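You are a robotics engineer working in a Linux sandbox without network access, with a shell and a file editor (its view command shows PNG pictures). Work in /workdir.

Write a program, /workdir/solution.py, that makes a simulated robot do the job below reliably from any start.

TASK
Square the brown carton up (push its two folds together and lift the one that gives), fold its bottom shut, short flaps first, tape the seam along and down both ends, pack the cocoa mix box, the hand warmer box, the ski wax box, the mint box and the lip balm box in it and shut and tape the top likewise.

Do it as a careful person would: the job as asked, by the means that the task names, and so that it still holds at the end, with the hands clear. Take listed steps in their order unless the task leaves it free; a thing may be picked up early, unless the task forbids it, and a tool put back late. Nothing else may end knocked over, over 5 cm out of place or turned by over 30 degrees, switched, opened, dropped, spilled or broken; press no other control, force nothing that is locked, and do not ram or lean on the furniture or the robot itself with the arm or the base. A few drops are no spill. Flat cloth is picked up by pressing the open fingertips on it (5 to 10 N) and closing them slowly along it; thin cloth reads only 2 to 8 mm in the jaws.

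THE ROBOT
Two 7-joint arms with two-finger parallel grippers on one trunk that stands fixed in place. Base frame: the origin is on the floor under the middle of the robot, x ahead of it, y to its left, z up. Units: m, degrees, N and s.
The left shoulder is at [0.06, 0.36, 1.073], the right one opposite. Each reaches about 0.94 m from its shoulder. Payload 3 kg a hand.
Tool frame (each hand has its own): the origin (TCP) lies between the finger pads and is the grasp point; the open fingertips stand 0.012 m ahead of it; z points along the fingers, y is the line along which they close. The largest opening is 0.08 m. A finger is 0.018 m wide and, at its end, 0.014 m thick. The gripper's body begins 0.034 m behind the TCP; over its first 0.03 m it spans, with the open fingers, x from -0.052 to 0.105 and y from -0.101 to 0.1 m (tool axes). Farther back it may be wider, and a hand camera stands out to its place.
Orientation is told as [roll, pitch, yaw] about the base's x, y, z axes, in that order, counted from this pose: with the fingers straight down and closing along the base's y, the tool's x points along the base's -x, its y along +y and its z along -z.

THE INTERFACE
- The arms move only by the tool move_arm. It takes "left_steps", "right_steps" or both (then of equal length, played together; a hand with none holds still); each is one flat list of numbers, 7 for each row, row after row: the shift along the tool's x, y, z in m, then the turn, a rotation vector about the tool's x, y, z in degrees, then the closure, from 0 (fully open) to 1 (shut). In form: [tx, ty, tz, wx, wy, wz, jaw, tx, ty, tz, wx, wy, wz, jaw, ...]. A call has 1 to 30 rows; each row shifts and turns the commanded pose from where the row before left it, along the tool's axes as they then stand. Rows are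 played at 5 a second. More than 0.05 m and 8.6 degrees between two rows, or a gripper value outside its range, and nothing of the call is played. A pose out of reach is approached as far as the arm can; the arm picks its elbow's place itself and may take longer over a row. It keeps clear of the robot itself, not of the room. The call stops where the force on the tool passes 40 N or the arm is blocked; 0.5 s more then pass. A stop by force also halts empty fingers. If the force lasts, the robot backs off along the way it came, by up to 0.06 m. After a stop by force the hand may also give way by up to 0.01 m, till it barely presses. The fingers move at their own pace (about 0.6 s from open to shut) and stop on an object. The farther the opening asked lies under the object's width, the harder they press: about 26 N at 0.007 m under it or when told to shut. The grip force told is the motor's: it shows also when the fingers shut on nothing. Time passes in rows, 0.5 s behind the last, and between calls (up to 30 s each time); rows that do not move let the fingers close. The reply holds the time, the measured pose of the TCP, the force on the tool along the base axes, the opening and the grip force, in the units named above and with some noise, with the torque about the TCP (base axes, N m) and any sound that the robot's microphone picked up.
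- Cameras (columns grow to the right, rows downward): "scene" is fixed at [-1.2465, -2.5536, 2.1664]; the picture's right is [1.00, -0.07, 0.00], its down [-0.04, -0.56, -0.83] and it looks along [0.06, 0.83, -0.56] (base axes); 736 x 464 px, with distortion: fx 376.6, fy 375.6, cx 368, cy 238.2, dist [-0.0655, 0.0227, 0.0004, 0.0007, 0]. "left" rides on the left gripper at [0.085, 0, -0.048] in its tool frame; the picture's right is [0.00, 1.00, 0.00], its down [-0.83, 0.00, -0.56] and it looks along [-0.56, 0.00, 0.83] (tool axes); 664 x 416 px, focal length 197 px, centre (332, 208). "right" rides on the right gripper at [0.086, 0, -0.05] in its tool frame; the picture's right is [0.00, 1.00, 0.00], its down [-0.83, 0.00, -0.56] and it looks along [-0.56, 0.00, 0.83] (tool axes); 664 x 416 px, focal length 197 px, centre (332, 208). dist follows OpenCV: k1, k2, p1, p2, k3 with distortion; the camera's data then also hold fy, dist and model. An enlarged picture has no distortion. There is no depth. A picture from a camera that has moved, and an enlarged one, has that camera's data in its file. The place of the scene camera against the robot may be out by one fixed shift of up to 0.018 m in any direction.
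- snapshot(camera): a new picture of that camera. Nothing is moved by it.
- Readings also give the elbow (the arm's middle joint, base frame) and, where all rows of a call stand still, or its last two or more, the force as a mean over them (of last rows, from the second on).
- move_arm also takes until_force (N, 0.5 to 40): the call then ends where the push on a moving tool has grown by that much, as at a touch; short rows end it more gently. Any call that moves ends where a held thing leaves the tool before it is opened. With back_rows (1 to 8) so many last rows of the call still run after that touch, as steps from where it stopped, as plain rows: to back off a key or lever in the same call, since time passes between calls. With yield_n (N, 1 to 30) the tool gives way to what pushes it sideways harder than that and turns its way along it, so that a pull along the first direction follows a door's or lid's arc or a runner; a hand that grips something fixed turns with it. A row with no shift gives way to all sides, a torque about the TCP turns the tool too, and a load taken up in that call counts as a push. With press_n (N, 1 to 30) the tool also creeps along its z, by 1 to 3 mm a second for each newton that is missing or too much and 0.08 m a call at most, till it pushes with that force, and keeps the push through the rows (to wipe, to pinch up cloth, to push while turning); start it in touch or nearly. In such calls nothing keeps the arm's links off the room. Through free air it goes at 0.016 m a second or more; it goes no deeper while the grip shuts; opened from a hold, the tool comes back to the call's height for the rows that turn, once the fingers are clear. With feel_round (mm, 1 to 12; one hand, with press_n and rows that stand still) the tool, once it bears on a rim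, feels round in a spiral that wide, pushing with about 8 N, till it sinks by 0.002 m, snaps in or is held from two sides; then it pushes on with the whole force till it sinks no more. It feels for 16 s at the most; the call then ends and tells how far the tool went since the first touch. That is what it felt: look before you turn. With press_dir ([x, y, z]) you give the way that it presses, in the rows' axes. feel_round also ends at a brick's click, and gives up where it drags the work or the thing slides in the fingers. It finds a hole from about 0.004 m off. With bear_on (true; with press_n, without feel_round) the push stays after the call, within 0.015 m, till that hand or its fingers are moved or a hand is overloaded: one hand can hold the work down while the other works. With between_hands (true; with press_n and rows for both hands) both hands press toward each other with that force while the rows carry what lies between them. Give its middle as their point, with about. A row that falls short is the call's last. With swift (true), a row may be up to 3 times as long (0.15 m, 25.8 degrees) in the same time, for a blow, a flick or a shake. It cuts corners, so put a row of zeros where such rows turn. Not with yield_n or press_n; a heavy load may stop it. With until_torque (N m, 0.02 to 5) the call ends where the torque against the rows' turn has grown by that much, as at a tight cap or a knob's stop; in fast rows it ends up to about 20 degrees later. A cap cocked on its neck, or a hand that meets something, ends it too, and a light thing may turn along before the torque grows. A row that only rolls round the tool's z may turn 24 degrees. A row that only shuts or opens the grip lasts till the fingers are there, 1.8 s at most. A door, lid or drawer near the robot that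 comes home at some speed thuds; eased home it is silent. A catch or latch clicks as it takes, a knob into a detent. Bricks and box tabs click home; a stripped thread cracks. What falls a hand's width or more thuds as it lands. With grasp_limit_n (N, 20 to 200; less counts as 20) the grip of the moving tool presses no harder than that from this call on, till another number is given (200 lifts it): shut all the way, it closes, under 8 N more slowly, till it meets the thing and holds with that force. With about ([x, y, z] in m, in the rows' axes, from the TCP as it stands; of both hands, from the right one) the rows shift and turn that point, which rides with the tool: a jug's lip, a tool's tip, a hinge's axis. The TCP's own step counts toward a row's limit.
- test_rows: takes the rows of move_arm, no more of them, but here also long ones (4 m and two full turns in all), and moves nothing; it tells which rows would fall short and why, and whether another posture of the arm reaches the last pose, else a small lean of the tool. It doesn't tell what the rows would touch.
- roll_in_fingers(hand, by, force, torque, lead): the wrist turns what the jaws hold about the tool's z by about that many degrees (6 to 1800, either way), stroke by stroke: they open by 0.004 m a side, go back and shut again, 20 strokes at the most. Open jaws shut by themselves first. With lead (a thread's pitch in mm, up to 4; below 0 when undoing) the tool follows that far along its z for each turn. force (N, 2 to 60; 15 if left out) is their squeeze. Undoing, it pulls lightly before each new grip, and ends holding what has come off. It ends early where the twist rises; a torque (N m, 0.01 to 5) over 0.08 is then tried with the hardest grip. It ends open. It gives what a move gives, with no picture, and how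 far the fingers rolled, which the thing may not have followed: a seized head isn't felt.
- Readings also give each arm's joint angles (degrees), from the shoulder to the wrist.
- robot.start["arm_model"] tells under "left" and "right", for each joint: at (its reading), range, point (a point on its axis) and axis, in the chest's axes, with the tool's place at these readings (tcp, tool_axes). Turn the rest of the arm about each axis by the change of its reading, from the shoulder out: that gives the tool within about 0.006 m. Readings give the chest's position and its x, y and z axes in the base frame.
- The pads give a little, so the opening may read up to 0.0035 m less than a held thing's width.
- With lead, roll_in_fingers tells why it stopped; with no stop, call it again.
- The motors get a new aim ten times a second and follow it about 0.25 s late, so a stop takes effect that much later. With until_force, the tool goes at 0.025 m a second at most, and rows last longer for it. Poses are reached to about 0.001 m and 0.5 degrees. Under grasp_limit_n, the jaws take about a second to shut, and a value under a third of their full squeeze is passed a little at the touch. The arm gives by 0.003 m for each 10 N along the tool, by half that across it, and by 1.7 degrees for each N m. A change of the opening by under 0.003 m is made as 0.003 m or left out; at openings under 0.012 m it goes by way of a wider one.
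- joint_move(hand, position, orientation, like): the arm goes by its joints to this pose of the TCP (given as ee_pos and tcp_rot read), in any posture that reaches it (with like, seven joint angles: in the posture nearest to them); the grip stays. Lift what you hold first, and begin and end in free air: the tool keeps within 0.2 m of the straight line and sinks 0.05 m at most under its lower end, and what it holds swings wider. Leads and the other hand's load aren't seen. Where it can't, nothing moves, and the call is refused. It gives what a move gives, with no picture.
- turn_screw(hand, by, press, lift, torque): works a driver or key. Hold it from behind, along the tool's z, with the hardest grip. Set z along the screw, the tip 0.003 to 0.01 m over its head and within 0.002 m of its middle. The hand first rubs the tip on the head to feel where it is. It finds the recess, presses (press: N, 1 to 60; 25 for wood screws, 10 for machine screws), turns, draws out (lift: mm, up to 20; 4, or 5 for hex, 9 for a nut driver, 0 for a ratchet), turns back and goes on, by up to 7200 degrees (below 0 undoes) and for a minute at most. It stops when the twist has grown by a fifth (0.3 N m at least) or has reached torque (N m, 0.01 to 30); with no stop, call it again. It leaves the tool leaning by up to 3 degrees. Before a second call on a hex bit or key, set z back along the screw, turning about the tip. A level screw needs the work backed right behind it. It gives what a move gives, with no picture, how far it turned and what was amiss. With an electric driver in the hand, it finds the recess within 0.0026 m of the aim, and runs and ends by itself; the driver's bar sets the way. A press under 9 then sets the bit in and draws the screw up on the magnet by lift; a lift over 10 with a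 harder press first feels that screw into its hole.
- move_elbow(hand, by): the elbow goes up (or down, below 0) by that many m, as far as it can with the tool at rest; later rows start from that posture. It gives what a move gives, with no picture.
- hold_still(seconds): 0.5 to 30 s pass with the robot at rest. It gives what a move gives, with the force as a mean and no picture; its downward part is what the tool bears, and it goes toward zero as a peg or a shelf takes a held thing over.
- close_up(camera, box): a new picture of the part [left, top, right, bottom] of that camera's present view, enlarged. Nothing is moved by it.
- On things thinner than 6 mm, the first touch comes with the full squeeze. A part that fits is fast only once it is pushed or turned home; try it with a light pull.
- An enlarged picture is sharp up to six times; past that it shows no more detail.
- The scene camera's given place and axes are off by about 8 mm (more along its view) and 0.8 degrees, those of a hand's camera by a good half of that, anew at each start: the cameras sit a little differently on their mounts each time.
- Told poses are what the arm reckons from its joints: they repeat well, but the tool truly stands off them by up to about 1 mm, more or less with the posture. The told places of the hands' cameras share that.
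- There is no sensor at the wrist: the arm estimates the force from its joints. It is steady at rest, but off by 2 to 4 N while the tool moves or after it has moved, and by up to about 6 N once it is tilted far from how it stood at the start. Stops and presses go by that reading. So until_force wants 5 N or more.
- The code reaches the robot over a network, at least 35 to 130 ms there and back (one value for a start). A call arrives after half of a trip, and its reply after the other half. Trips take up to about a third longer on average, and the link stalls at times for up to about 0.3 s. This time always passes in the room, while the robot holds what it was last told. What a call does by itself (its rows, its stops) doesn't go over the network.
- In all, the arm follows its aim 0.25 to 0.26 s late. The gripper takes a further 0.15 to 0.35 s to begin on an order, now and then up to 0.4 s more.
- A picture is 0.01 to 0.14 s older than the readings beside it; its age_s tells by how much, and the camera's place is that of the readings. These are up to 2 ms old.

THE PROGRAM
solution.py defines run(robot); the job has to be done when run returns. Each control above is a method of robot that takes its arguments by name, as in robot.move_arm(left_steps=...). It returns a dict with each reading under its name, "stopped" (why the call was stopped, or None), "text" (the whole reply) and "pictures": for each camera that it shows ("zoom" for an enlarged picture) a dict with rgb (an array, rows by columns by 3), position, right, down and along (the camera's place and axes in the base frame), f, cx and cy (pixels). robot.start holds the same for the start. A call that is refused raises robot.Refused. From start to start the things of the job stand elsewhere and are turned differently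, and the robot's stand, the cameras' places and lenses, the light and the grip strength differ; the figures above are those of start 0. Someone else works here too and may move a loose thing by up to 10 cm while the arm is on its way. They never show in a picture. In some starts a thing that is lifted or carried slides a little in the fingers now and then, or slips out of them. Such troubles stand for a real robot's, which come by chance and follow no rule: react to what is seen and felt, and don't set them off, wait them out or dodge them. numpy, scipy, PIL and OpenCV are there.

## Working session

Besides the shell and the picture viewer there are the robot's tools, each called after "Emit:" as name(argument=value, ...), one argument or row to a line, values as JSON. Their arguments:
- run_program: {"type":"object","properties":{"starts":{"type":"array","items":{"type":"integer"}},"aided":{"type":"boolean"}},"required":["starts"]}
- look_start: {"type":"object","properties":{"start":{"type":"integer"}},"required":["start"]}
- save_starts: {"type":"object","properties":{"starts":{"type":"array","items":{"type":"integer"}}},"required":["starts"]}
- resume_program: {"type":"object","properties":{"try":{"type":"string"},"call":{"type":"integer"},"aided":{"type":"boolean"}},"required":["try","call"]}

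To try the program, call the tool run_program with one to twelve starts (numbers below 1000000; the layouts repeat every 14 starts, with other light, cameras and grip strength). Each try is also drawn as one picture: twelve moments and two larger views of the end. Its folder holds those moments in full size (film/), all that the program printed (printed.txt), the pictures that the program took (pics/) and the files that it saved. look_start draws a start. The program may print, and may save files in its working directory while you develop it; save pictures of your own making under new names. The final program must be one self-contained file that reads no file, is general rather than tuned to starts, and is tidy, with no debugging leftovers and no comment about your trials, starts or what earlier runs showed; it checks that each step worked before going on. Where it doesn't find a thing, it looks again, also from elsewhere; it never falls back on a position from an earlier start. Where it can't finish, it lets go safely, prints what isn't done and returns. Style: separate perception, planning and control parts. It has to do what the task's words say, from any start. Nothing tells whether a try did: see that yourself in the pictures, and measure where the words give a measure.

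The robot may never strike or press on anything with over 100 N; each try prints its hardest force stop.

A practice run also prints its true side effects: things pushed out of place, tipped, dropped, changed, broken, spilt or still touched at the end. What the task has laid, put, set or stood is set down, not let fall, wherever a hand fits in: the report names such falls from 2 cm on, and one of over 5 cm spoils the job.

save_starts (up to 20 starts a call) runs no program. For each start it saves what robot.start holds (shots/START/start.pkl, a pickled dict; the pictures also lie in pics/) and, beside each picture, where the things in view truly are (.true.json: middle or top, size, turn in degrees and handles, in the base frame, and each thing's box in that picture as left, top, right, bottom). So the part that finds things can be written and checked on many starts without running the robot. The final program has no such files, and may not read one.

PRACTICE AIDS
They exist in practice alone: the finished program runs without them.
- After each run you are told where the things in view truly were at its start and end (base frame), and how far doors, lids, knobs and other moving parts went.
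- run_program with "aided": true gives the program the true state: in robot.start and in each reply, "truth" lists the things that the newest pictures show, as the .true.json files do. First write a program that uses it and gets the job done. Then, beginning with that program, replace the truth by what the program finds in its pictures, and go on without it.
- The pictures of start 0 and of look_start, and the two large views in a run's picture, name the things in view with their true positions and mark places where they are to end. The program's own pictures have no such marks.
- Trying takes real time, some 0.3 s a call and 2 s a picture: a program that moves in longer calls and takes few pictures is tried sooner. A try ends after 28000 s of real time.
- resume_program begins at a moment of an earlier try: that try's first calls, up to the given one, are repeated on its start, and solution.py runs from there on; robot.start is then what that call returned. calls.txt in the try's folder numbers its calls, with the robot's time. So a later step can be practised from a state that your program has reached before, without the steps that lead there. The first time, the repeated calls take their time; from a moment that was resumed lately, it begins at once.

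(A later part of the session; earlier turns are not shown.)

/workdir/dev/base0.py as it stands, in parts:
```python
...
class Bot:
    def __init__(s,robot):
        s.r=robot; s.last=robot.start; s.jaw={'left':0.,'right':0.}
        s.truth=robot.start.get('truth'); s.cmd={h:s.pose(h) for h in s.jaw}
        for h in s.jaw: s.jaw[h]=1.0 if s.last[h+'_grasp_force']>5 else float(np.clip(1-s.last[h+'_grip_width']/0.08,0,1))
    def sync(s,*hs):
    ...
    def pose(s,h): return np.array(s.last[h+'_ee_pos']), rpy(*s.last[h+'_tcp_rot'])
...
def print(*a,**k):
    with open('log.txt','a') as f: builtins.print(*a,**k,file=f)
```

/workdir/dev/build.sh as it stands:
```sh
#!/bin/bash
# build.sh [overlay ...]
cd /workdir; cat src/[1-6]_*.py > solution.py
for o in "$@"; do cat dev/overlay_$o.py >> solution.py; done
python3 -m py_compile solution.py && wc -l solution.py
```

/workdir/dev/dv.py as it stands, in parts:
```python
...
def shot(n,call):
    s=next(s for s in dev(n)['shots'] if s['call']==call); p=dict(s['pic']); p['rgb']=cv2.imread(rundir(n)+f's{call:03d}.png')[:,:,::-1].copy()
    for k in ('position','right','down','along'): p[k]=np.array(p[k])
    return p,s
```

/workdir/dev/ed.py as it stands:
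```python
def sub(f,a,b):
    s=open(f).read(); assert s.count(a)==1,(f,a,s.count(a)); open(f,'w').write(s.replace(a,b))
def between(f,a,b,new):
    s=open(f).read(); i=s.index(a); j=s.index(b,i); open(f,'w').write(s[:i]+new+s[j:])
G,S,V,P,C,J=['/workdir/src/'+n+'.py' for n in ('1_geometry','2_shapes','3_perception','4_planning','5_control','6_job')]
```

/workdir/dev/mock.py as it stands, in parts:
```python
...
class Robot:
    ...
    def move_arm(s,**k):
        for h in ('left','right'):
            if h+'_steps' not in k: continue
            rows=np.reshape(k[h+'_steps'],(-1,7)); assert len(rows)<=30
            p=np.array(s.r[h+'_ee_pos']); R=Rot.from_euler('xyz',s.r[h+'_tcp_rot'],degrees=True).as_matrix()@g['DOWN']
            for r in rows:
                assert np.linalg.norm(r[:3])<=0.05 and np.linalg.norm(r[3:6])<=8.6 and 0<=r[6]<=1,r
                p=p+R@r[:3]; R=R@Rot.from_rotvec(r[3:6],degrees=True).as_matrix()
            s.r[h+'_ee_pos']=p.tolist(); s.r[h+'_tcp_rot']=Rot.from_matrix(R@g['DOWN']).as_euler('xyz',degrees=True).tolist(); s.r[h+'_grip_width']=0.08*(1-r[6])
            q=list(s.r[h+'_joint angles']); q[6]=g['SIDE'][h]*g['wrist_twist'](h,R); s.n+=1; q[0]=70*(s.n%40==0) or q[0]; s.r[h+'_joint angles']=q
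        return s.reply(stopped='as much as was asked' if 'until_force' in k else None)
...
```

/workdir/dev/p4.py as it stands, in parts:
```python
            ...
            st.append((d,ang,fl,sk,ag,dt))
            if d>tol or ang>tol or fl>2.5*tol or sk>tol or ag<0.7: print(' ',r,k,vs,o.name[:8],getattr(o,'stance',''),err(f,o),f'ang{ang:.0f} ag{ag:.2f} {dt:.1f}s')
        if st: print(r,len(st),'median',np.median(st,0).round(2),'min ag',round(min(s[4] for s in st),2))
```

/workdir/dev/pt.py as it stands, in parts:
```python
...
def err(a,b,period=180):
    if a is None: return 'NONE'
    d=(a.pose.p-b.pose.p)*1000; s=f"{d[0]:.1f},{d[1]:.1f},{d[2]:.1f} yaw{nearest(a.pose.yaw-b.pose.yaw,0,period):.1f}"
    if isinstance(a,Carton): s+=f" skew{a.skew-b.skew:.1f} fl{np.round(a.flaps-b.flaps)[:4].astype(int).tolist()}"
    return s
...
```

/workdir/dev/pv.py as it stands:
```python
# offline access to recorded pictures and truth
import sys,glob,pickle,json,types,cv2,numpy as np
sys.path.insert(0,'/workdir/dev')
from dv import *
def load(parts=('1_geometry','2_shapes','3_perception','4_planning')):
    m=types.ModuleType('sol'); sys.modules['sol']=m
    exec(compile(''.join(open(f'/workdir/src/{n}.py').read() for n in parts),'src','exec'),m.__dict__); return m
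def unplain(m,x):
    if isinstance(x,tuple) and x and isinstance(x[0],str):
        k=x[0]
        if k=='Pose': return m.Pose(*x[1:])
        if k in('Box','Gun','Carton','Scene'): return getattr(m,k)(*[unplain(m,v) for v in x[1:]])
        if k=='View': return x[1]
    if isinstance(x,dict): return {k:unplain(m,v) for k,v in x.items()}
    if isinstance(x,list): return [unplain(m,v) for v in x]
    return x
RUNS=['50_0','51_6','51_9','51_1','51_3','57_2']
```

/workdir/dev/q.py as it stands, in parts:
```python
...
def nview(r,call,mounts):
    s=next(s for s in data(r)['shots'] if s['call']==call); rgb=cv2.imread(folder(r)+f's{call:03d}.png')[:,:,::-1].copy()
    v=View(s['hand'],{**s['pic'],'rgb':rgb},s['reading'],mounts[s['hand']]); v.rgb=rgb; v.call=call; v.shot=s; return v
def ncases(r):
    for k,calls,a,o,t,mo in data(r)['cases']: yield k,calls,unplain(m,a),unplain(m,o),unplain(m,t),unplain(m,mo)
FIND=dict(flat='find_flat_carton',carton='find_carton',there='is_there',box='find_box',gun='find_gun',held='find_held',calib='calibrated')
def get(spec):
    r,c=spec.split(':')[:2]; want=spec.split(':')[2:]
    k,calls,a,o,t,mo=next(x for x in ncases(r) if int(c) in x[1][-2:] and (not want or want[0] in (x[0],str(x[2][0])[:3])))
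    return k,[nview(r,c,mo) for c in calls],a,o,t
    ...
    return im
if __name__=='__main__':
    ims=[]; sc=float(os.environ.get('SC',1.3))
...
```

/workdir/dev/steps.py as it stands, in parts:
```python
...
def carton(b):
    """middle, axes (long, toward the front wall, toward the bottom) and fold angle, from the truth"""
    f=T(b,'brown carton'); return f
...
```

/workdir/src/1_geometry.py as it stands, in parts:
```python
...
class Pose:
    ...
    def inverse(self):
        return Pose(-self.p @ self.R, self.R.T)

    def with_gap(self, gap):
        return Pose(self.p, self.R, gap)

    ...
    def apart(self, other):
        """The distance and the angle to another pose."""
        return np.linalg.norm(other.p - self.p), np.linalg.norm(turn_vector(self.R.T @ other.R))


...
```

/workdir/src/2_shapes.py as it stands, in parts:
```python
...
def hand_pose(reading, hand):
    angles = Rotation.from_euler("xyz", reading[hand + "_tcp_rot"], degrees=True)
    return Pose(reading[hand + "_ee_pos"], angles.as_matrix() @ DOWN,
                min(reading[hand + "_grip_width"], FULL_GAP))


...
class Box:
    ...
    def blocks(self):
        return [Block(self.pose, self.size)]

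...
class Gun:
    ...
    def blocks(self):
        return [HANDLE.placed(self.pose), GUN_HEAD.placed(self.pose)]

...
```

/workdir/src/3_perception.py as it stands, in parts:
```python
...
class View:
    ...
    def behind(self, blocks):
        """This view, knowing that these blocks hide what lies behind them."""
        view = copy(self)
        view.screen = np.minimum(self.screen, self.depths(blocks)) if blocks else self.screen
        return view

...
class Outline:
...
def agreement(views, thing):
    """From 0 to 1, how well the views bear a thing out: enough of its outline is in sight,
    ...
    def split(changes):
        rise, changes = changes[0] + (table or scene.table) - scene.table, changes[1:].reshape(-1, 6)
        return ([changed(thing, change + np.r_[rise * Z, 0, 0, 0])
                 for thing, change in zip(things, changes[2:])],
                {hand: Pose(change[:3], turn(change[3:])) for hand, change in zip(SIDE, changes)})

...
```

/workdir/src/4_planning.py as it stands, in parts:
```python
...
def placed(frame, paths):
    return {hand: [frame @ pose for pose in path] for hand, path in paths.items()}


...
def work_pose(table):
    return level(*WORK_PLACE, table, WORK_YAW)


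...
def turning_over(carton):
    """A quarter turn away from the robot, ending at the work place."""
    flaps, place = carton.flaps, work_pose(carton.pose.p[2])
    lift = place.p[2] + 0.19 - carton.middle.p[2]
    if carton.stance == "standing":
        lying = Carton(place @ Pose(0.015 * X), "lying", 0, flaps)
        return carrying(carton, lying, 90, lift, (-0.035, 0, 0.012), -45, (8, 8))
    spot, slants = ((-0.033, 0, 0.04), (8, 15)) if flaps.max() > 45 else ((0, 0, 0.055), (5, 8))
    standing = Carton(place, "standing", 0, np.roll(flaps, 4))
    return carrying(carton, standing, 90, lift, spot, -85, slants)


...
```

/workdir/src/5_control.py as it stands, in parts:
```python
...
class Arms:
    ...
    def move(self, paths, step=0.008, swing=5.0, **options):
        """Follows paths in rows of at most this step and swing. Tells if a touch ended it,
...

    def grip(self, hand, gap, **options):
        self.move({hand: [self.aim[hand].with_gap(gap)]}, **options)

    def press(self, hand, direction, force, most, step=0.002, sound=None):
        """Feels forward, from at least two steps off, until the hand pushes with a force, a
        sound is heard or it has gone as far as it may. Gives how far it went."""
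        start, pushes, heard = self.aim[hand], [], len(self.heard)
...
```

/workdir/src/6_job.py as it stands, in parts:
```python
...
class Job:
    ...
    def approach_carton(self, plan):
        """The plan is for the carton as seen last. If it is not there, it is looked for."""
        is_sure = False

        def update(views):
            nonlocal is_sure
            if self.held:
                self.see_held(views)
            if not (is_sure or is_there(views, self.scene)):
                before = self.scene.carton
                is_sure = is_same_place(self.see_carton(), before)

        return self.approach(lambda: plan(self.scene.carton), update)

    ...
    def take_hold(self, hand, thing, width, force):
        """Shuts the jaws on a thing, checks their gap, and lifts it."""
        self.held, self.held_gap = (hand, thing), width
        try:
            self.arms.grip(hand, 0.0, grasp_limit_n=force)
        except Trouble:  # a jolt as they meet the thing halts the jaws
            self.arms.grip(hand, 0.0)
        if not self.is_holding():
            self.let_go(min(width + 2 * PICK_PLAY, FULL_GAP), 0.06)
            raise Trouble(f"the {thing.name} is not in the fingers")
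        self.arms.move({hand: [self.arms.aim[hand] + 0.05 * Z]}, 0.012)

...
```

```bash
cd /workdir/dev; cat pt.py | head -60; sed -n '/== pack the cocoa/,/TROUBLE/p' ../runs/062_start1/log.txt | head -30 | cut -c1-220; SC=1.3 python3 q.py 62_1:240 62_1:254
```

```text
# perception test helpers
from pv import *
import time
m=load(); globals().update({k:v for k,v in m.__dict__.items() if not k.startswith('__')})
MOUNTS={r:{h:Pose(*p) for h,p in v.items()} for r,v in pickle.load(open('/workdir/dev/mounts.pkl','rb')).items()}
def view(r,call,mounts=None):
    p,s=shot(r,call); v=View(s['hand'],p,s['reading'],(mounts or MOUNTS.get(r) or {}).get(s['hand'],Pose())); v.rgb=p['rgb']; v.call=call; return v
def cases(r):
    for k,v,a,o,t in dev(r)['cases']: yield k,unplain(m,v),unplain(m,a),unplain(m,o),t
def err(a,b,period=180):
    if a is None: return 'NONE'
    d=(a.pose.p-b.pose.p)*1000; s=f"{d[0]:.1f},{d[1]:.1f},{d[2]:.1f} yaw{nearest(a.pose.yaw-b.pose.yaw,0,period):.1f}"
    if isinstance(a,Carton): s+=f" skew{a.skew-b.skew:.1f} fl{np.round(a.flaps-b.flaps)[:4].astype(int).tolist()}"
    return s
def draw(v,things,reach=0.007,sc=1.5,blind=True):
    im=cv2.resize(v.rgb[:,:,::-1],None,fx=sc,fy=sc,interpolation=cv2.INTER_CUBIC)
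    if blind:
        k=cv2.resize(v.screen,im.shape[1::-1],interpolation=cv2.INTER_NEAREST)<8; im[k]=im[k]*0.7+np.array([76,0,76])
    for t in things:
        if t is None: continue
        o=Outline(v,t.parts(),reach); B=[b for _,b in t.parts()]
        if not len(o.numbers): continue
        px=v.project(in_room(B,o.numbers,o.samples))[0][0]; ok=o.confirmed
        for p,g in zip(px,ok): cv2.circle(im,tuple(np.round(((p+0.5)*sc-0.5)*8).astype(int).tolist()),10,(0,255,0) if g else (0,0,255),-1,cv2.LINE_AA,3)
    im=im[::-1,::-1].copy(); cv2.putText(im,str(v.call),(3,14),0,0.5,(0,0,0),3); cv2.putText(im,str(v.call),(3,14),0,0.5,(0,255,255),1); return im
def sheet(ims,cols,out='/workdir/v/a.png'):
    while len(ims)%cols: ims=ims+[ims[0]*0]
    cv2.imwrite(out,np.vstack([np.hstack(ims[i:i+cols]) for i in range(0,len(ims),cols)]))
== pack the cocoa mix box (call 241, t 554.5)
  242 t559.1 park>travel r[561,-400,1080]F[0,0,0]w80 q[11,-8,-15,126,-2,62,-3] bT-62 fT-58 [681,14,792]-15/90
  243 t565.6 approach>travel l[812,267,842]F[1,0,2]w73 q[-2,46,10,94,-20,16,-166] bT-62 fT-58 [681,14,792]-15/90
   see box [244]: cocoa mix box[848,263,758] yaw174.2 tilt0 ag0.97  
  245 t566.6 approach_box>approach l[812,267,842]F[1,1,2]w73 q[-2,46,9,94,-20,16,-165] bT-62 fT-58 [681,14,792]-15/90
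  246 t568.6 pack>take_box l[813,266,772]F[0,1,2]w73 q[0,55,6,90,-19,11,-165] bT-62 fT-58 [681,14,792]-15/90
  247 t571.2 take_hold>grip l[813,266,772]F[0,1,2]w51 q[0,55,6,90,-19,11,-165] bT-62 fT-58 [681,14,792]-15/90
  248 t572.3 is_holding>wait  bT-62 fT-58 [681,14,792]-15/90
  249 t573.9 take_box>take_hold l[812,266,822]F[0,1,0]w51 q[-1,48,8,94,-19,14,-165] bT-62 fT-58 [681,14,792]-15/90
  250 t580.7 approach>travel l[720,-30,1015]F[0,1,-1]w51 q[41,41,-13,70,4,64,14] bT-62 fT-58 [681,14,792]-15/90
  251 t582.5 approach>travel l[705,-78,956]F[0,0,0]w51 q[44,50,-15,63,8,65,43] bT-62 fT-58 [681,14,792]-15/90
   see held [252]: cocoa mix box[684,-83,923] yaw12.6 tilt31 ag0.97 moved[1,0,-3][0,-1,0]  
   see there [252]: False  
  253 t585.6 search>travel l[608,116,1089]F[-1,0,-1]w51 q[35,9,-16,105,16,69,7] r[565,-220,1089]F[0,-1,0]w80 q[19,-5,-7,122,14,63,13] bT-62 fT-58 [681,14,792]-15/90
   see carton [254, 255]: None 4s NOTFOUND 
  256 t591.6 search>travel l[581,300,1070]F[0,0,0]w51 q[28,-4,-21,123,-2,61,8] r[580,-420,1070]F[0,1,1]w80 q[9,-4,-15,124,-2,60,-5] bT-62 fT-58 [681,14,792]-15/90
   see carton [257, 258]: None 5s NOTFOUND 
  259 t600.1 search>travel l[720,240,1070]F[1,0,-1]w51 q[26,23,-19,89,8,70,-44] r[720,-360,1069]F[0,0,-1]w80 q[12,20,-14,92,6,69,-54] bT-62 fT-58 [681,14,792]-15/90
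   see carton [260, 261]: None 7s NOTFOUND 
  262 t610.3 search>travel l[760,140,1070]F[-1,1,-1]w51 q[23,36,-8,67,5,77,-85] r[759,-260,1070]F[0,0,1]w80 q[11,30,-4,77,2,74,-93] bT-62 fT-58 [681,14,792]-15/90
   see carton [263, 264]: None 10s NOTFOUND 
TROUBLE pack the cocoa mix box the carton is not seen
== pack the cocoa mix box (call 276, t 637.4)
  277 t643.9 park>travel r[560,-400,1079]F[0,0,1]w80 q[10,-8,-14,127,-2,61,-3] bT-62 fT-58 [681,14,792]-15/90
  278 t650.1 approach>travel l[780,274,843]F[0,1,2]w73 q[6,41,0,104,-14,10,-162] bT-62 fT-58 [681,14,792]-15/90
   see box [279]: cocoa mix box[815,275,758] yaw-179.9 tilt0 ag0.97  
  280 t651.1 approach_box>approach l[780,274,843]F[0,1,2]w73 q[6,41,0,104,-13,10,-162] bT-62 fT-58 [681,14,792]-15/90
  281 t653.1 pack>take_box l[781,275,773]F[1,0,2]w73 q[7,50,-1,100,-15,5,-159] bT-62 fT-58 [681,14,792]-15/90
  282 t655.5 take_hold>grip l[780,275,773]F[1,0,2]w51 q[7,50,-1,100,-15,5,-159] bT-62 fT-58 [681,14,792]-15/90
  283 t656.6 is_holding>wait  bT-62 fT-58 [681,14,792]-15/90
62_1:240 carton now [657. -61. 740.] vs run 0.0,0.0,0.0 yaw0.0 skew0.0 fl[0, 0, 0, 0] vs true -5.1,-1.3,0.0 yaw0.5 skew-1.3 fl[-6, -19, 5, 0] ag 0.69 1.5s
62_1:254 carton now None vs run None vs true NONE ag None 3.1s
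```

View /workdir/v/a.png

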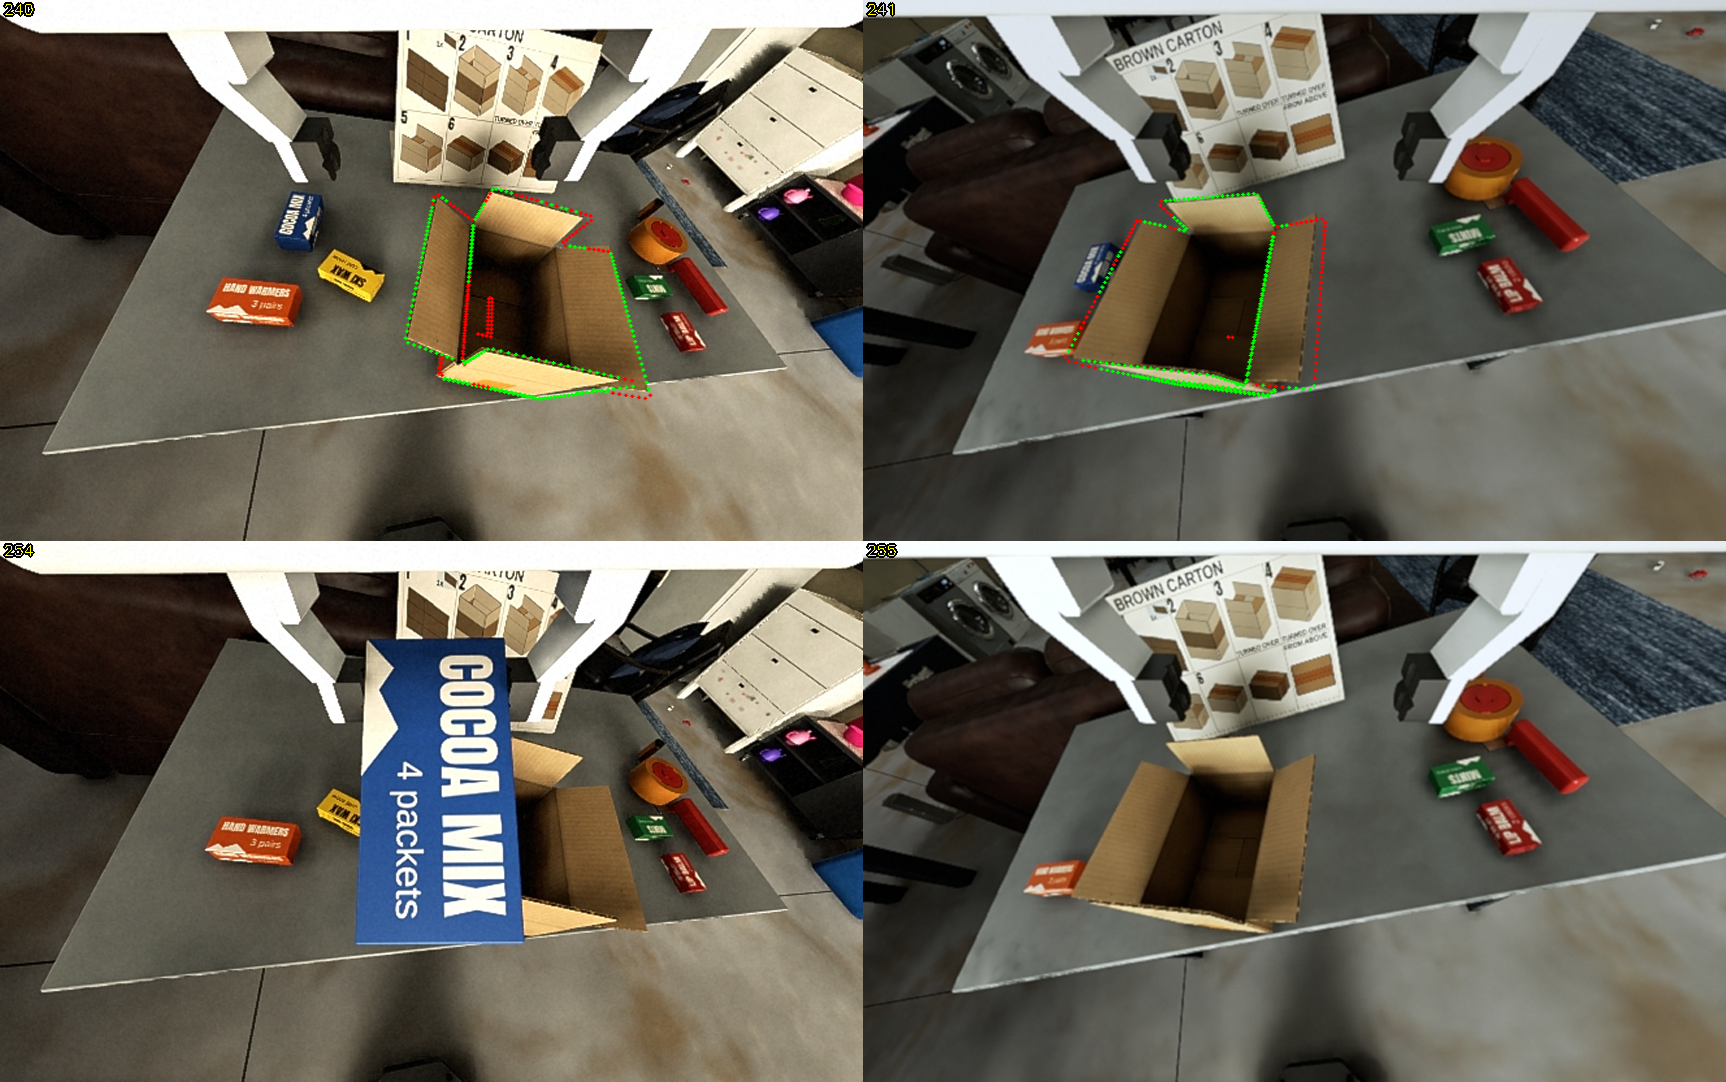

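```bash
cd /workdir; sed -n '/== tape the top/,$p' runs/062_start3/log.txt | head -82 | sed 's/ q\[[^]]*\]//g; s/stops so far.*at \([0-9]*\) N stopped/STOP/' | cut -c1-190
```

```text
== tape the top (call 358, t 795.8)
  359 t800.1 park>travel r[561,-400,1081]F[2,1,0]w80 bT41 fT42 l wall88 lT88 rT88 [673,11,792]-12/90
  360 t802.5 approach>travel l[584,-46,961]F[0,0,2]w79 bT41 fT42 l wall88 lT88 rT88 [673,11,792]-12/90
   see there [361]: True  
  362 t803.5 approach_carton>approach l[585,-46,962]F[0,0,2]w79 bT41 fT42 l wall88 lT88 rT88 [673,11,792]-12/90
  363 t808.3 attempt>tape l[585,-46,860]F[-2,2,16]w54 l wall88 [674,12,792]-13/90
  364 t810.1 tape>travel r[566,-282,1090]F[-1,-3,1]w80 l wall88 [674,12,792]-13/90
   see carton [365, 366]: standing[658,-64,740] yaw-13.2 skew2.5 [93,92,88,90,88,93,91,86] ag0.94  
  367 t813.6 approach>travel r[711,-420,842]F[-1,-1,1]w48 l wall88 [674,12,792]-13/90
   see gun [368]: tape gun[893,-444,769] yaw2.4 tilt0 ag0.81  
  369 t814.6 take_gun>approach r[711,-419,842]F[-1,-1,1]w48 l wall88 [674,12,792]-13/90
  370 t817.6 tape>take_gun r[710,-419,766]F[0,-1,2]w28 l wall88 [674,12,792]-13/90
  371 t819.6 tape>take_gun r[723,-418,767]F[-3,0,-1]w28 l wall88 [674,12,792]-13/90
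  372 t822.8 tape>take_gun r[724,-419,758]F[-2,0,8]w28 l wall88 [674,12,792]-13/90
  373 t823.5 tape>take_gun r[724,-419,758]F[-1,0,6]w28 l wall88 [674,12,792]-13/90
  374 t824.7 take_hold>grip r[724,-419,758]F[-1,0,6]w22 l wall88 [674,12,792]-13/90
  375 t825.8 is_holding>wait  l wall88 [674,12,792]-13/90
  376 t827.4 take_gun>take_hold r[723,-419,805]F[-1,0,-5]w22 l wall88 [674,12,792]-13/90
  377 t828.2 attempt>tape l[585,-46,860]F[-2,2,16]w54 l wall88 [674,12,792]-13/90
  378 t833.1 tape>travel r[731,-328,1109]F[0,2,-6]w22 l wall88 [674,12,792]-13/90
  379 t836.2 tape_far_wall>guide r[846,-99,1056]F[0,-1,-4]w22 l wall88 [674,12,792]-13/90
   see held [380]: tape gun[796,-105,888] yaw-173.1 tilt88 ag0.83 moved[0,-2,6][-1,-2,-1]  
  381 t839.2 tape_far_wall>guide r[867,-104,953]F[0,2,-3]w22 l wall88 [674,12,792]-13/90
  382 t841.4 press_roller>press r[865,-102,952]F[1,0,-4]w22 l wall88 [674,12,792]-13/90
  383 t842.8 press_roller>press r[863,-102,953]F[1,0,-4]w22 l wall88 [674,12,792]-13/90
  384 t844.2 press_roller>press r[861,-102,953]F[1,0,-5]w22 l wall88 [674,12,792]-13/90
  385 t845.6 press_roller>press r[859,-101,953]F[1,0,-5]w22 l wall88 [674,12,792]-13/90
  386 t847.0 press_roller>press r[858,-100,953]F[3,0,-4]w22 l wall88 [674,12,792]-13/90
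  387 t848.4 press_roller>press r[856,-100,953]F[4,0,-4]w22 l wall88 [674,12,792]-13/90
  388 t849.8 press_roller>press r[854,-100,953]F[4,1,-4]w22 l wall88 [674,12,792]-13/90
  389 t851.2 press_roller>press r[854,-100,954]F[4,1,-5]w22 l wall88 [674,12,792]-13/90 heard: rip
  390 t852.4 tape_far_wall>guide r[852,-100,959]F[2,0,-5]w22 l wall88 [674,12,792]-13/90
  391 t854.8 tape_far_wall>guide r[849,-99,1001]F[3,1,-6]w23 l wall88 [674,12,792]-13/90
  392 t859.4 tape_seam>guide r[780,-82,1040]F[0,-1,-4]w22 l wall88 [674,12,792]-13/90
  393 t860.8 press_roller>press r[779,-82,1038]F[1,0,-3]w22 l wall88 [674,12,792]-13/90
  394 t862.1 press_roller>press r[780,-82,1036]F[1,0,-3]w22 l wall88 [674,12,792]-13/90
  395 t863.5 press_roller>press r[780,-82,1034]F[0,1,-4]w22 l wall88 [674,12,792]-13/90
  396 t864.9 press_roller>press r[780,-82,1032]F[0,1,-4]w22 l wall88 [674,12,792]-13/90
  397 t866.4 press_roller>press r[780,-82,1032]F[0,1,3]w22 l wall88 [674,12,792]-13/90 heard: snap, rip
  398 t871.0 tape_seam>guide r[670,-57,1031]F[2,3,6]w22 l wall88 [674,12,792]-13/90 heard: rip, rip, rip
  399 t872.8 tape>tape_seam l[575,-44,904]F[-2,0,3]w55 l wall88 [674,12,792]-13/90
  400 t879.1 tape>tape_seam l[670,-13,879]F[-1,-1,0]w80 l wall88 [674,12,792]-13/90
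  401 t880.6 tape>tape_seam l[670,-12,860]F[-4,0,12]w80 l wall88 [674,12,792]-13/90
  402 t887.2 tape_seam>guide r[474,-11,1008]F[3,0,2]w22 l wall88 [674,12,792]-13/90 heard: rip, rip, rip, rip
  403 t893.3 tape_seam>guide r[367,16,879]F[3,0,-4]w22 l wall88 [674,12,792]-13/90 heard: rip
  404 t894.7 press_roller>press r[368,16,879]F[2,1,-5]w22 l wall88 [674,12,792]-13/90
  405 t896.1 press_roller>press r[370,15,879]F[2,1,-5]w22 l wall88 [674,12,792]-13/90
  406 t897.5 press_roller>press r[373,14,879]F[0,2,-5]w22 l wall88 [674,12,792]-13/90
  407 t898.9 press_roller>press r[373,14,880]F[-3,3,-5]w22 l wall88 [674,12,792]-13/90
  408 t900.3 press_roller>press r[374,14,879]F[-4,3,-4]w22 l wall88 [675,12,792]-13/90
  409 t901.7 press_roller>press r[374,14,879]F[-7,3,-4]w22 l wall88 [675,12,792]-12/90
  410 t904.3 tape_near_wall>guide r[379,13,836]F[-6,4,-3]w23 l wall88 [676,12,792]-12/90 heard: rip, snap, rip
  411 t908.3 tape_near_wall>guide r[431,0,950]F[3,1,-5]w24 l wall88 [676,12,792]-12/90
  412 t914.1 tape_near_wall>guide r[730,-329,1109]F[0,2,-3]w22 l wall88 [676,12,792]-12/90 heard: snap
  413 t915.9 attempt>tape l[677,16,934]F[-2,0,0]w80 l wall88 [676,12,792]-12/90
TROUBLE tape the top the tape was not heard to go on all the way
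== recover (call 413)
  414 t917.0 is_holding>wait  l wall88 [676,12,792]-12/90
  415 t918.4 _logged_recover>recover l[677,16,954]F[0,0,-1]w80 l wall88 [676,12,792]-12/90
  416 t920.0 _logged_recover>recover l[677,15,1046]F[0,0,0]w80 l wall88 [676,12,792]-12/90
  417 t924.8 return_gun>travel r[720,-418,810]F[-2,0,-2]w22 l wall88 [676,12,792]-12/90
  418 t926.4 recover>return_gun r[720,-418,774]F[-1,0,-3]w22 l wall88 [676,12,792]-12/90
  419 t929.3 recover>return_gun r[721,-419,758]F[-2,1,-2]w22 l wall88 [676,12,792]-12/90 stopped in row 12 (right hand): the force on the tool changed by as much as was asked; the commanded 
  420 t930.2 let_go>grip r[720,-418,759]F[-2,1,1]w48 l wall88 [676,12,792]-12/90 STOP in row 1 (right hand): the force on the tool passed its limit at 40 N (the readings are from after the s
TROUBLE recover stopped in row 1 (right hand): the force on the tool passed its limit at 40 N (the readings are from after the stop); the commanded pose is now the measured one
== recover (call 420)
  421 t931.3 is_holding>wait  l wall88 [676,12,792]-12/90 stops so far: 1, the hardest at 40 N
  422 t932.7 _logged_recover>recover r[720,-419,778]F[0,1,0]w48 l wall88 [676,12,792]-12/90 stops so far: 1, the hardest at 40 N
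  423 t935.3 _logged_recover>recover r[719,-419,978]F[1,0,1]w48 l wall88 [676,12,792]-12/90 stops so far: 1, the hardest at 40 N
  424 t937.3 return_gun>travel r[721,-418,809]F[0,-1,1]w48 l wall88 [676,12,792]-12/90 stops so far: 1, the hardest at 40 N
  425 t938.9 recover>return_gun r[721,-418,774]F[1,0,0]w48 l wall88 [676,12,792]-12/90 stops so far: 1, the hardest at 40 N
  426 t941.7 recover>return_gun r[722,-419,758]F[-1,-1,0]w48 l wall88 [676,12,792]-12/90 STOP in row 11 (right hand): the force on the tool changed by as much as was asked; the commanded pos
  427 t942.9 let_go>grip r[722,-419,758]F[0,-1,1]w48 l wall88 [676,12,792]-12/90 STOP in row 1 (right hand): the force on the tool passed its limit at 40 N (the readings are from after the s
TROUBLE recover stopped in row 1 (right hand): the force on the tool passed its limit at 40 N (the readings are from after the stop); the commanded pose is now the measured one
== recover (call 427)
  428 t944.0 is_holding>wait  l wall88 [676,12,792]-12/90 stops so far: 2, the hardest at 40 N
  429 t945.4 _logged_recover>recover r[722,-418,778]F[0,0,0]w48 l wall88 [676,12,792]-12/90 stops so far: 2, the hardest at 40 N
  430 t948.0 _logged_recover>recover r[722,-419,978]F[-1,0,0]w48 l wall88 [676,12,792]-12/90 stops so far: 2, the hardest at 40 N
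  431 t952.1 search>travel l[611,113,1090]F[0,-2,0]w80 r[567,-223,1091]F[-1,0,0]w80 l wall88 [676,12,792]-12/90 stops so far: 2, the hardest at 40 N
   see carton [432, 433]: standing[661,-63,740] yaw-12.7 skew1.1 [87,85,86,86,88,93,91,86] ag0.94  
   see gun [434, 435]: tape gun[895,-444,769] yaw2.3 tilt0 ag0.90  
  436 t957.7 park>travel l[560,280,1081]F[2,-1,1]w80 l wall88 [676,12,792]-12/90 stops so far: 2, the hardest at 40 N
```

```bash
cd /workdir; sed -n '/== make room for the carton/,$p' runs/062_start9/log.txt | head -34 | sed 's/stops so far.*at \([0-9]*\) N stopped/STOP/' | cut -c1-190; grep "mounts" runs/062_start9/log.txt | tail -1 | cut -c1-600; cd dev; SC=1.2 python3 q.py 62_9:26
```

```text
== make room for the carton (call 16, t 25.0)
  17 t38.0 park>travel r[560,-400,1080]F[0,0,1]w80 q[-14,-8,9,127,1,61,-6]  [717,17,742]-93/0
  18 t41.0 approach>travel l[902,164,861]F[-1,0,1]w57 q[17,64,-5,59,-4,28,17]  [717,17,742]-93/0
   see box [19]: cocoa mix box[899,164,757] yaw90.0 tilt0 ag0.98  
  20 t44.7 approach_box>approach l[901,164,861]F[0,0,1]w57 q[18,64,-7,60,-4,28,20] 
  21 t46.6 shift>drag l[901,164,795]F[0,0,0]w57 q[17,73,-7,53,-4,25,20] 
  22 t53.2 shift>drag l[850,305,790]F[1,-1,8]w57 q[5,57,-2,85,-5,8,9] 
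  23 t54.9 shift>drag l[850,305,875]F[0,-1,1]w57 q[5,47,-1,89,-5,14,9] 
   see box [24]: cocoa mix box[848,304,757] yaw90.5 tilt0 ag0.98  
  25 t59.4 approach>travel l[848,304,841]F[0,0,-1]w80 q[10,64,1,54,-34,65,-77] 
   see box [26]: cocoa mix box[848,304,757] yaw90.7 tilt0 ag0.97  
  27 t60.3 approach_box>approach l[848,304,841]F[0,-1,-1]w80 q[10,64,1,54,-34,65,-77] 
  28 t62.2 shift>take_box l[848,304,771]F[1,-1,-1]w80 q[10,72,0,49,-34,62,-75] 
  29 t64.2 take_hold>grip l[848,304,771]F[2,-1,0]w53 q[10,73,0,48,-34,62,-75] 
  30 t65.2 is_holding>wait  
  31 t66.7 take_box>take_hold l[848,304,822]F[0,0,-2]w48 q[10,66,0,54,-34,64,-76]  stopped in row 5 (left hand): the held thing left the tool; the commanded pose is now the measured one
TROUBLE make room for the carton stopped in row 5 (left hand): the held thing left the tool; the commanded pose is now the measured one
== recover (call 31)
  32 t67.8 is_holding>wait  
  33 t69.1 _logged_recover>recover l[848,304,842]F[-1,0,-1]w0 q[10,64,0,54,-34,65,-77] 
  34 t71.7 _logged_recover>recover l[848,305,1033]F[0,0,-1]w0 q[10,53,1,46,-31,82,-86] 
  35 t75.7 search>travel l[665,120,1089]F[0,-2,0]w80 q[13,18,6,92,11,72,8] r[620,-216,1089]F[0,-1,2]w80 q[-6,5,17,110,12,66,14] 
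   see carton [36, 37]: flat[712,-58,739] yaw-3.2 skew88.0 [0,0,0,0,0,0,0,0] ag0.84  
   see gun [38, 39]: tape gun[864,-493,768] yaw10.6 tilt0 ag0.92  
   see box [38, 39]: cocoa mix box[849,304,757] yaw75.4 tilt0 ag0.98  
   see box [38, 39]: hand warmer box[606,224,757] yaw97.8 tilt0 ag0.99  
   see box [38, 39]: ski wax box[784,204,753] yaw126.9 tilt0 ag0.99  
   see box [38, 39]: mint box[709,-299,751] yaw-176.8 tilt0 ag0.96  
   see box [38, 39]: lip balm box[838,-311,750] yaw137.0 tilt0 ag0.98  
== make room for the carton (call 39, t 75.7)
  40 t78.7 park>travel r[560,-401,1079]F[0,0,2]w80 q[-13,-8,8,127,1,61,-6] 
  41 t81.4 approach>travel l[784,204,834]F[1,0,-1]w67 q[8,51,6,76,-5,53,-38] 
   see box [42]: ski wax box[784,203,753] yaw126.7 tilt0 ag0.98  
  43 t82.3 approach_box>approach l[783,203,833]F[1,0,-1]w67 q[8,51,6,76,-5,53,-38]  [717,17,742]-93/0
   mounts {'l': '[-1,0,12][1,0,3]', 'r': '[2,-3,0][-1,1,1]'} table 0.7393 flat[712,-57,739] yaw-3.2 skew88.0 [0,0,0,0,0,0,0,0]; tape gun[863,-491,768] yaw11.0 tilt0; cocoa mix box[900,164,757] yaw87.7 tilt0; hand warmer box[607,224,757] yaw97.9 tilt0; ski wax box[784,203,753] yaw126.9 tilt0; mint box[709,-298,751] yaw-177.0 tilt0; lip balm box[837,-310,750] yaw136.8 tilt0
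62_9:26 box now [848. 304. 757.] vs run 0.0,0.0,0.0 yaw0.0 vs true -0.3,0.3,-0.7 yaw-0.3 ag 0.98 0.0s
```

View /workdir/v/a.png

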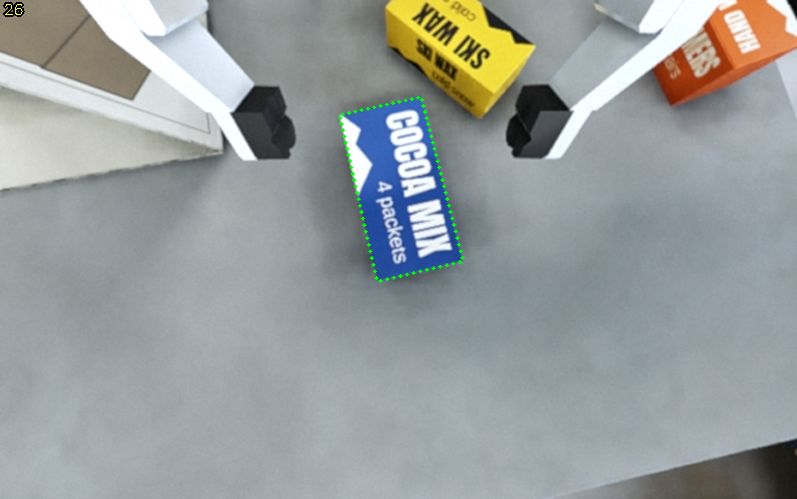

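```bash
cd /workdir/dev; cat > /tmp/e.py <<'EOF'
import sys; sys.path.insert(0,'/workdir/dev')
from ed import *
sub(P,"""    flaps, place = carton.flaps, work_pose(carton.pose.p[2])
""","""    flaps, place = 90.0 * (carton.flaps > 45), work_pose(carton.pose.p[2])
""")
sub(C,"""    def grip(self, hand, gap, **options):
        self.move({hand: [self.aim[hand].with_gap(gap)]}, **options)
""","""    def grip(self, hand, gap, **options):
        try:
            self.move({hand: [self.aim[hand].with_gap(gap)]}, **options)
        except Trouble:  # a jolt halts the jaws, and eases the hand off
            self.move({hand: [self.aim[hand].with_gap(gap) + 0.001 * Z]})
""")
sub(J,"""        try:
            self.arms.grip(hand, 0.0, grasp_limit_n=force)
        except Trouble:  # a jolt as they meet the thing halts the jaws
            self.arms.grip(hand, 0.0)
""","""        self.arms.grip(hand, 0.0, grasp_limit_n=force)
""")
EOF
python3 /tmp/e.py; cat pv.py | head -40
cat > r.py <<'EOF'
# batch replay (new format): r.py kind[,kind] run ... ; prints those that are off
from q import *
def fix(c): return c and replace(c,flaps=np.r_[c.flaps[:4],90.0*(c.flaps[4:]>45)]) if c.stance=='standing' else c
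if __name__=='__main__':
    kinds=sys.argv[1].split(','); T=0; n=bad=0; ags=[]
    for r in sys.argv[2:]:
        r,_,rng=r.partition(':'); lo,hi=map(int,rng.split('-')) if rng else (0,9999); held=None
        for k,calls,a,o,t,mo in ncases(r):
            if k=='held' and o is not None: v=nview(r,calls[-1],mo); hh='right' if isinstance(o,Gun) else v.hand; held=hh,replace(o,pose=hand_pose(v.shot['reading'],hh).inverse()@o.pose)
            if k not in kinds or not lo<=calls[-1]<=hi: continue
            V=[nview(r,c,mo) for c in calls]
            if k!='held' and held and 0.015<V[-1].shot['reading'][held[0]+'_grip_width']<0.056 and V[-1].shot['reading'][held[0]+'_grasp_force']>10:
                V=[v.behind([b.placed(hand_pose(v.shot['reading'],held[0])) for b in held[1].blocks()]) for v in V]
            if k in('carton','there'): a[0].carton=fix(a[0].carton); a[0].instead=[fix(c) for c in a[0].instead]
            t0=time.process_time(); f=globals()[FIND[k]](V,*a); dt=time.process_time()-t0; T+=dt; n+=1
            if k=='there':
                if not f: print(r,calls,'not there'); bad+=1
                continue
            S=next((x for x in a if isinstance(x,Scene)),None)
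            ag=f and agreement([v.behind(S.blocks(without=[f.name])) for v in V] if S else V,f); ags.append(ag or 0)
            off=f is None or (t is not None and (f.pose.apart(t.pose)[0]>0.004 or (k=='carton' and np.abs(f.flaps-t.flaps)[:4].max()>10)))
            if off or dt>4 or os.environ.get('ALL'): bad+=off; print(r,calls[-2:],len(calls),k,t and err(f,t),f and f'ag{ag:.2f}',f'{dt:.1f}s',f and k=='carton' and np.round(f.flaps[:4]),flush=True)
    print(n,'cases',bad,'off',f'{T:.0f}s','ag',np.sort(ags).round(2)[:12])
EOF
./build.sh >/dev/null; (python3 r.py carton,there 62_1:0-275 62_9:0-260 > /tmp/o1 &  python3 r.py carton,there 62_3 62_2:0-481 >/tmp/o2; wait); cat /tmp/o1 /tmp/o2
```

```text
# offline access to recorded pictures and truth
import sys,glob,pickle,json,types,cv2,numpy as np
sys.path.insert(0,'/workdir/dev')
from dv import *
def load(parts=('1_geometry','2_shapes','3_perception','4_planning')):
    m=types.ModuleType('sol'); sys.modules['sol']=m
    exec(compile(''.join(open(f'/workdir/src/{n}.py').read() for n in parts),'src','exec'),m.__dict__); return m
def unplain(m,x):
    if isinstance(x,tuple) and x and isinstance(x[0],str):
        k=x[0]
        if k=='Pose': return m.Pose(*x[1:])
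        if k in('Box','Gun','Carton','Scene'): return getattr(m,k)(*[unplain(m,v) for v in x[1:]])
        if k=='View': return x[1]
    if isinstance(x,dict): return {k:unplain(m,v) for k,v in x.items()}
    if isinstance(x,list): return [unplain(m,v) for v in x]
    return x
RUNS=['50_0','51_6','51_9','51_1','51_3','57_2']
51 cases 0 off 21s ag [0.69 0.69 0.71 0.72 0.73 0.73 0.74 0.74 0.74 0.75 0.76 0.77]
62_2 [356] not there
62_2 [377, 378] not there
62_2 [380, 381] 2 carton NONE None 3.1s None
62_2 [394, 395] 2 carton NONE None 4.6s None
62_2 [397, 398] 4 carton NONE None 7.8s None
62_2 [400, 401] 6 carton NONE None 11.0s None
62_2 [403, 404] 8 carton NONE None 13.9s None
62_2 [406, 407] 2 carton -1.2,0.9,0.0 yaw-0.5 skew-1.2 fl[1, 0, -3, -15] ag0.85 2.5s [38. 33. 84. 72.]
62_2 [414, 415] 2 carton -1.3,1.1,0.0 yaw-0.5 skew-1.8 fl[1, 48, -3, -15] ag0.72 0.2s [38. 82. 84. 72.]
62_2 [479, 480] 2 carton -0.7,0.2,0.0 yaw-0.4 skew0.2 fl[-6, -5, -5, -8] ag0.86 4.3s [85. 85. 84. 84.]
82 cases 9 off 78s ag [0.   0.   0.   0.   0.   0.72 0.74 0.74 0.74 0.75 0.76 0.78]
```

```bash
cd /workdir; sed -n '/== fold the short top/,/== tape the top/p' runs/062_start2/log.txt | head -50 | sed 's/ q\[[^]]*\]//g; s/stops so far.*at \([0-9]*\) N stopped/STOP/' | cut -c1-190; cd dev; ALL=1 python3 r.py carton 62_1:0-275 62_9:0-251 62_3 62_2:0-376 | awk '{print $1,$2,$3,$(NF-5),$(NF-4),$(NF-3),$(NF-2),$(NF-1),$NF}' > /tmp/o1; ALL=1 python3 r.py carton 62_1:0-256 62_9:0-251 62_3:0-300 | grep "ag0.[67]"
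```

```text
== fold the short top flaps (call 338, t 702.3)
  339 t709.1 approach>travel l[525,-9,984]F[2,1,-1]w20 r[782,-97,982]F[-1,0,0]w20 bT-68 fT-67 [681,14,792]-15/90
  340 t710.0 approach>travel l[523,-19,980]F[4,0,1]w20 r[788,-99,984]F[0,0,0]w20 bT-68 fT-67 [681,14,792]-15/90
   see there [341, 342]: True  
  343 t711.0 approach_carton>approach l[523,-19,980]F[4,0,1]w20 r[788,-99,984]F[0,0,0]w20 bT-68 fT-67 [681,14,792]-15/90
  344 t712.8 attempt>fold_short l[523,-20,911]F[2,3,0]w20 r[789,-99,914]F[1,0,-1]w20 bT-68 fT-67 [681,14,792]-15/90
  345 t717.9 attempt>fold_short l[582,-36,857]F[5,3,7]w20 r[731,-81,855]F[-1,2,3]w20 bT-68 fT-67 rT88 [681,14,792]-15/90
  346 t730.5 fold_short>wait  bT-68 fT-67 rT88 [681,14,792]-15/90
  347 t732.1 attempt>fold_short l[579,-36,953]F[2,2,-1]w20 r[732,-82,952]F[1,1,-1]w20 bT-68 fT-67 lT53 rT52 [681,14,792]-15/90
  348 t734.7 search>travel l[612,117,1090]F[2,2,-1]w80 r[567,-220,1090]F[1,0,0]w80 bT-68 fT-67 lT53 rT52 [681,14,792]-15/90
   see carton [349, 350]: standing[658,-58,740] yaw-15.7 skew-1.7 [-76,-70,54,60,86,90,90,82] ag0.81  
  351 t738.2 park>travel l[559,280,1081]F[2,2,-1]w80 bT-68 fT-67 lT53 rT52 [681,14,792]-15/90
  352 t740.0 unwind>unwind l[559,279,1081]F[2,1,-2]w80 bT-68 fT-67 lT53 rT52 [681,14,792]-15/90
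  353 t742.1 park>travel r[559,-400,1081]F[0,2,1]w80 bT-68 fT-67 lT53 rT52 [681,14,792]-15/90
  354 t744.2 unwind>unwind r[559,-400,1081]F[1,-1,-1]w80 bT-68 fT-67 lT53 rT52 [681,14,792]-15/90
== fold the long top flaps (call 354, t 744.2)
  355 t747.4 approach>travel r[651,-78,931]F[0,0,-1]w80 bT-68 fT-67 lT53 rT52 [681,14,792]-15/90
   see there [356]: False  
  357 t750.9 search>travel l[610,119,1091]F[3,1,-2]w80 r[567,-217,1091]F[1,0,-3]w80 bT-68 fT-67 lT53 rT52 [681,14,792]-15/90
   see carton [358, 359]: standing[657,-59,740] yaw-15.6 skew-1.7 [-75,-69,54,60,86,90,90,82] ag0.83  
  360 t754.7 approach>travel r[652,-78,931]F[2,-1,0]w80 bT-68 fT-67 lT53 rT52 [681,14,792]-15/90
  362 t755.5 approach_carton>approach r[651,-78,931]F[2,-1,0]w80 bT-68 fT-67 lT53 rT52 [681,14,792]-15/90
  363 t758.0 attempt>fold_long r[651,-77,859]F[-2,2,3]w79 bT-68 fT-67 lT85 rT83 [692,11,792]-15/90
  364 t760.5 fold_long>travel l[714,142,896]F[1,-1,-3]w44 bT-68 fT-67 lT85 rT83 [692,11,792]-15/90
  365 t767.1 attempt>fold_long l[687,49,912]F[4,1,-3]w0 bT-68 fT-12 lT85 rT83 [693,11,792]-15/90
  366 t771.4 attempt>fold_long l[668,-21,867]F[5,-6,4]w0 bT-68 fT83 [692,10,792]-15/90
  367 t774.5 attempt>fold_long r[612,-222,957]F[0,2,-2]w80 bT-68 fT84 [692,10,792]-15/90
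  368 t778.5 fold_long>travel r[601,-260,912]F[0,0,-3]w12 bT-68 fT85 [692,11,792]-15/90
  369 t785.1 attempt>fold_long r[628,-164,912]F[0,-3,-3]w0 bT-10 fT86 [693,11,792]-15/90
  370 t788.8 attempt>fold_long r[647,-99,868]F[1,4,5]w0 bT81 fT85 [692,11,792]-15/90
  371 t799.4 fold_long>wait  bT82 fT85 [692,11,792]-15/90
  372 t800.9 attempt>fold_long l[680,21,924]F[2,0,-3]w0 r[636,-140,924]F[-2,0,-3]w0 bT33 fT37 lT86 rT86 [692,11,792]-15/90
  373 t803.5 search>travel l[608,118,1090]F[2,-1,-2]w80 r[565,-219,1090]F[0,0,-1]w80 bT33 fT37 lT86 rT86 [692,11,792]-15/90
   see carton [374, 375]: standing[672,-62,740] yaw-15.6 skew1.0 [92,93,89,82,86,90,90,82] ag0.76 MOVED 0.015 0 OFF[-1,1,0]-1 fl59 38s 
== tape the top (call 375, t 803.5)
62_1 [81, 82] 2 carton 0.3,0.8,0.0 yaw-0.1 skew0.4 fl[0, -1, 1, 0] ag0.79 0.2s [0. 0. 0. 0.]
62_1 [95, 96] 2 carton -3.1,0.8,0.0 yaw-0.3 skew-1.3 fl[-1, -1, 1, 1] ag0.69 0.2s [-0.  0.  0.  1.]
62_1 [106, 107] 2 carton -2.1,0.2,0.0 yaw0.4 skew-1.7 fl[-1, 1, 1, -1] ag0.77 1.5s [-76. -71.   0.  -1.]
62_1 [134, 135] 2 carton -2.5,1.0,0.0 yaw-0.8 skew-1.2 fl[1, 2, 0, -4] ag0.69 1.4s [40. 42. 87. 83.]
62_1 [142, 143] 2 carton 2.1,0.6,0.0 yaw0.1 skew-0.8 fl[1, 1, 0, 0] ag0.72 0.2s [90. 90. 91. 90.]
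62_1 [192] 1 carton -1.6,0.7,0.0 yaw-0.3 skew1.6 fl[-9, 0, 0, 0] ag0.71 0.1s [81. 90. 91. 90.]
62_1 [215, 216] 2 carton 0.1,0.1,0.0 yaw-0.2 skew0.2 fl[-9, -1, 1, 0] ag0.73 0.2s [81. 90. 91. 90.]
62_9 [62, 63] 2 carton -1.0,-0.2,0.0 yaw-0.2 skew0.3 fl[0, 0, 0, 0] ag0.78 0.2s [0. 0. 0. 0.]
62_9 [79, 80] 2 carton -0.1,-0.7,0.0 yaw0.1 skew0.5 fl[-1, -1, 0, 0] ag0.75 0.2s [0. 0. 0. 0.]
62_9 [93, 94] 2 carton 0.1,0.7,0.0 yaw-0.1 skew-0.1 fl[0, -1, -2, 1] ag0.74 0.2s [ 0. -0. -2.  1.]
62_9 [104, 105] 2 carton 0.5,-0.1,0.0 yaw0.2 skew-0.6 fl[-1, -1, -1, -2] ag0.74 1.6s [-72. -73.  -1.  -2.]
62_9 [115, 116] 2 carton -0.3,0.0,0.0 yaw-0.2 skew0.1 fl[0, 0, 2, 0] ag0.77 1.7s [-72. -72.  62.  62.]
62_9 [132, 133] 2 carton -0.1,0.5,0.0 yaw-0.1 skew-0.1 fl[1, 1, 1, -1] ag0.74 1.4s [41. 39. 86. 85.]
62_9 [188] 1 carton -1.9,0.3,0.0 yaw0.1 skew1.7 fl[-5, 0, 1, 0] ag0.73 0.1s [84. 89. 91. 90.]
62_9 [211, 212] 2 carton -0.4,-0.1,0.0 yaw0.1 skew0.4 fl[-7, -1, 0, 0] ag0.76 0.2s [84. 89. 91. 90.]
62_3 [71, 72] 2 carton 1.6,0.7,0.0 yaw-0.1 skew0.2 fl[0, -3, 1, 0] ag0.76 0.2s [ 1. -1.  0. -0.]
62_3 [196, 197] 2 carton 0.8,0.1,0.0 yaw0.1 skew0.1 fl[-2, 3, 1, -4] ag0.74 0.2s [88. 93. 91. 86.]
```

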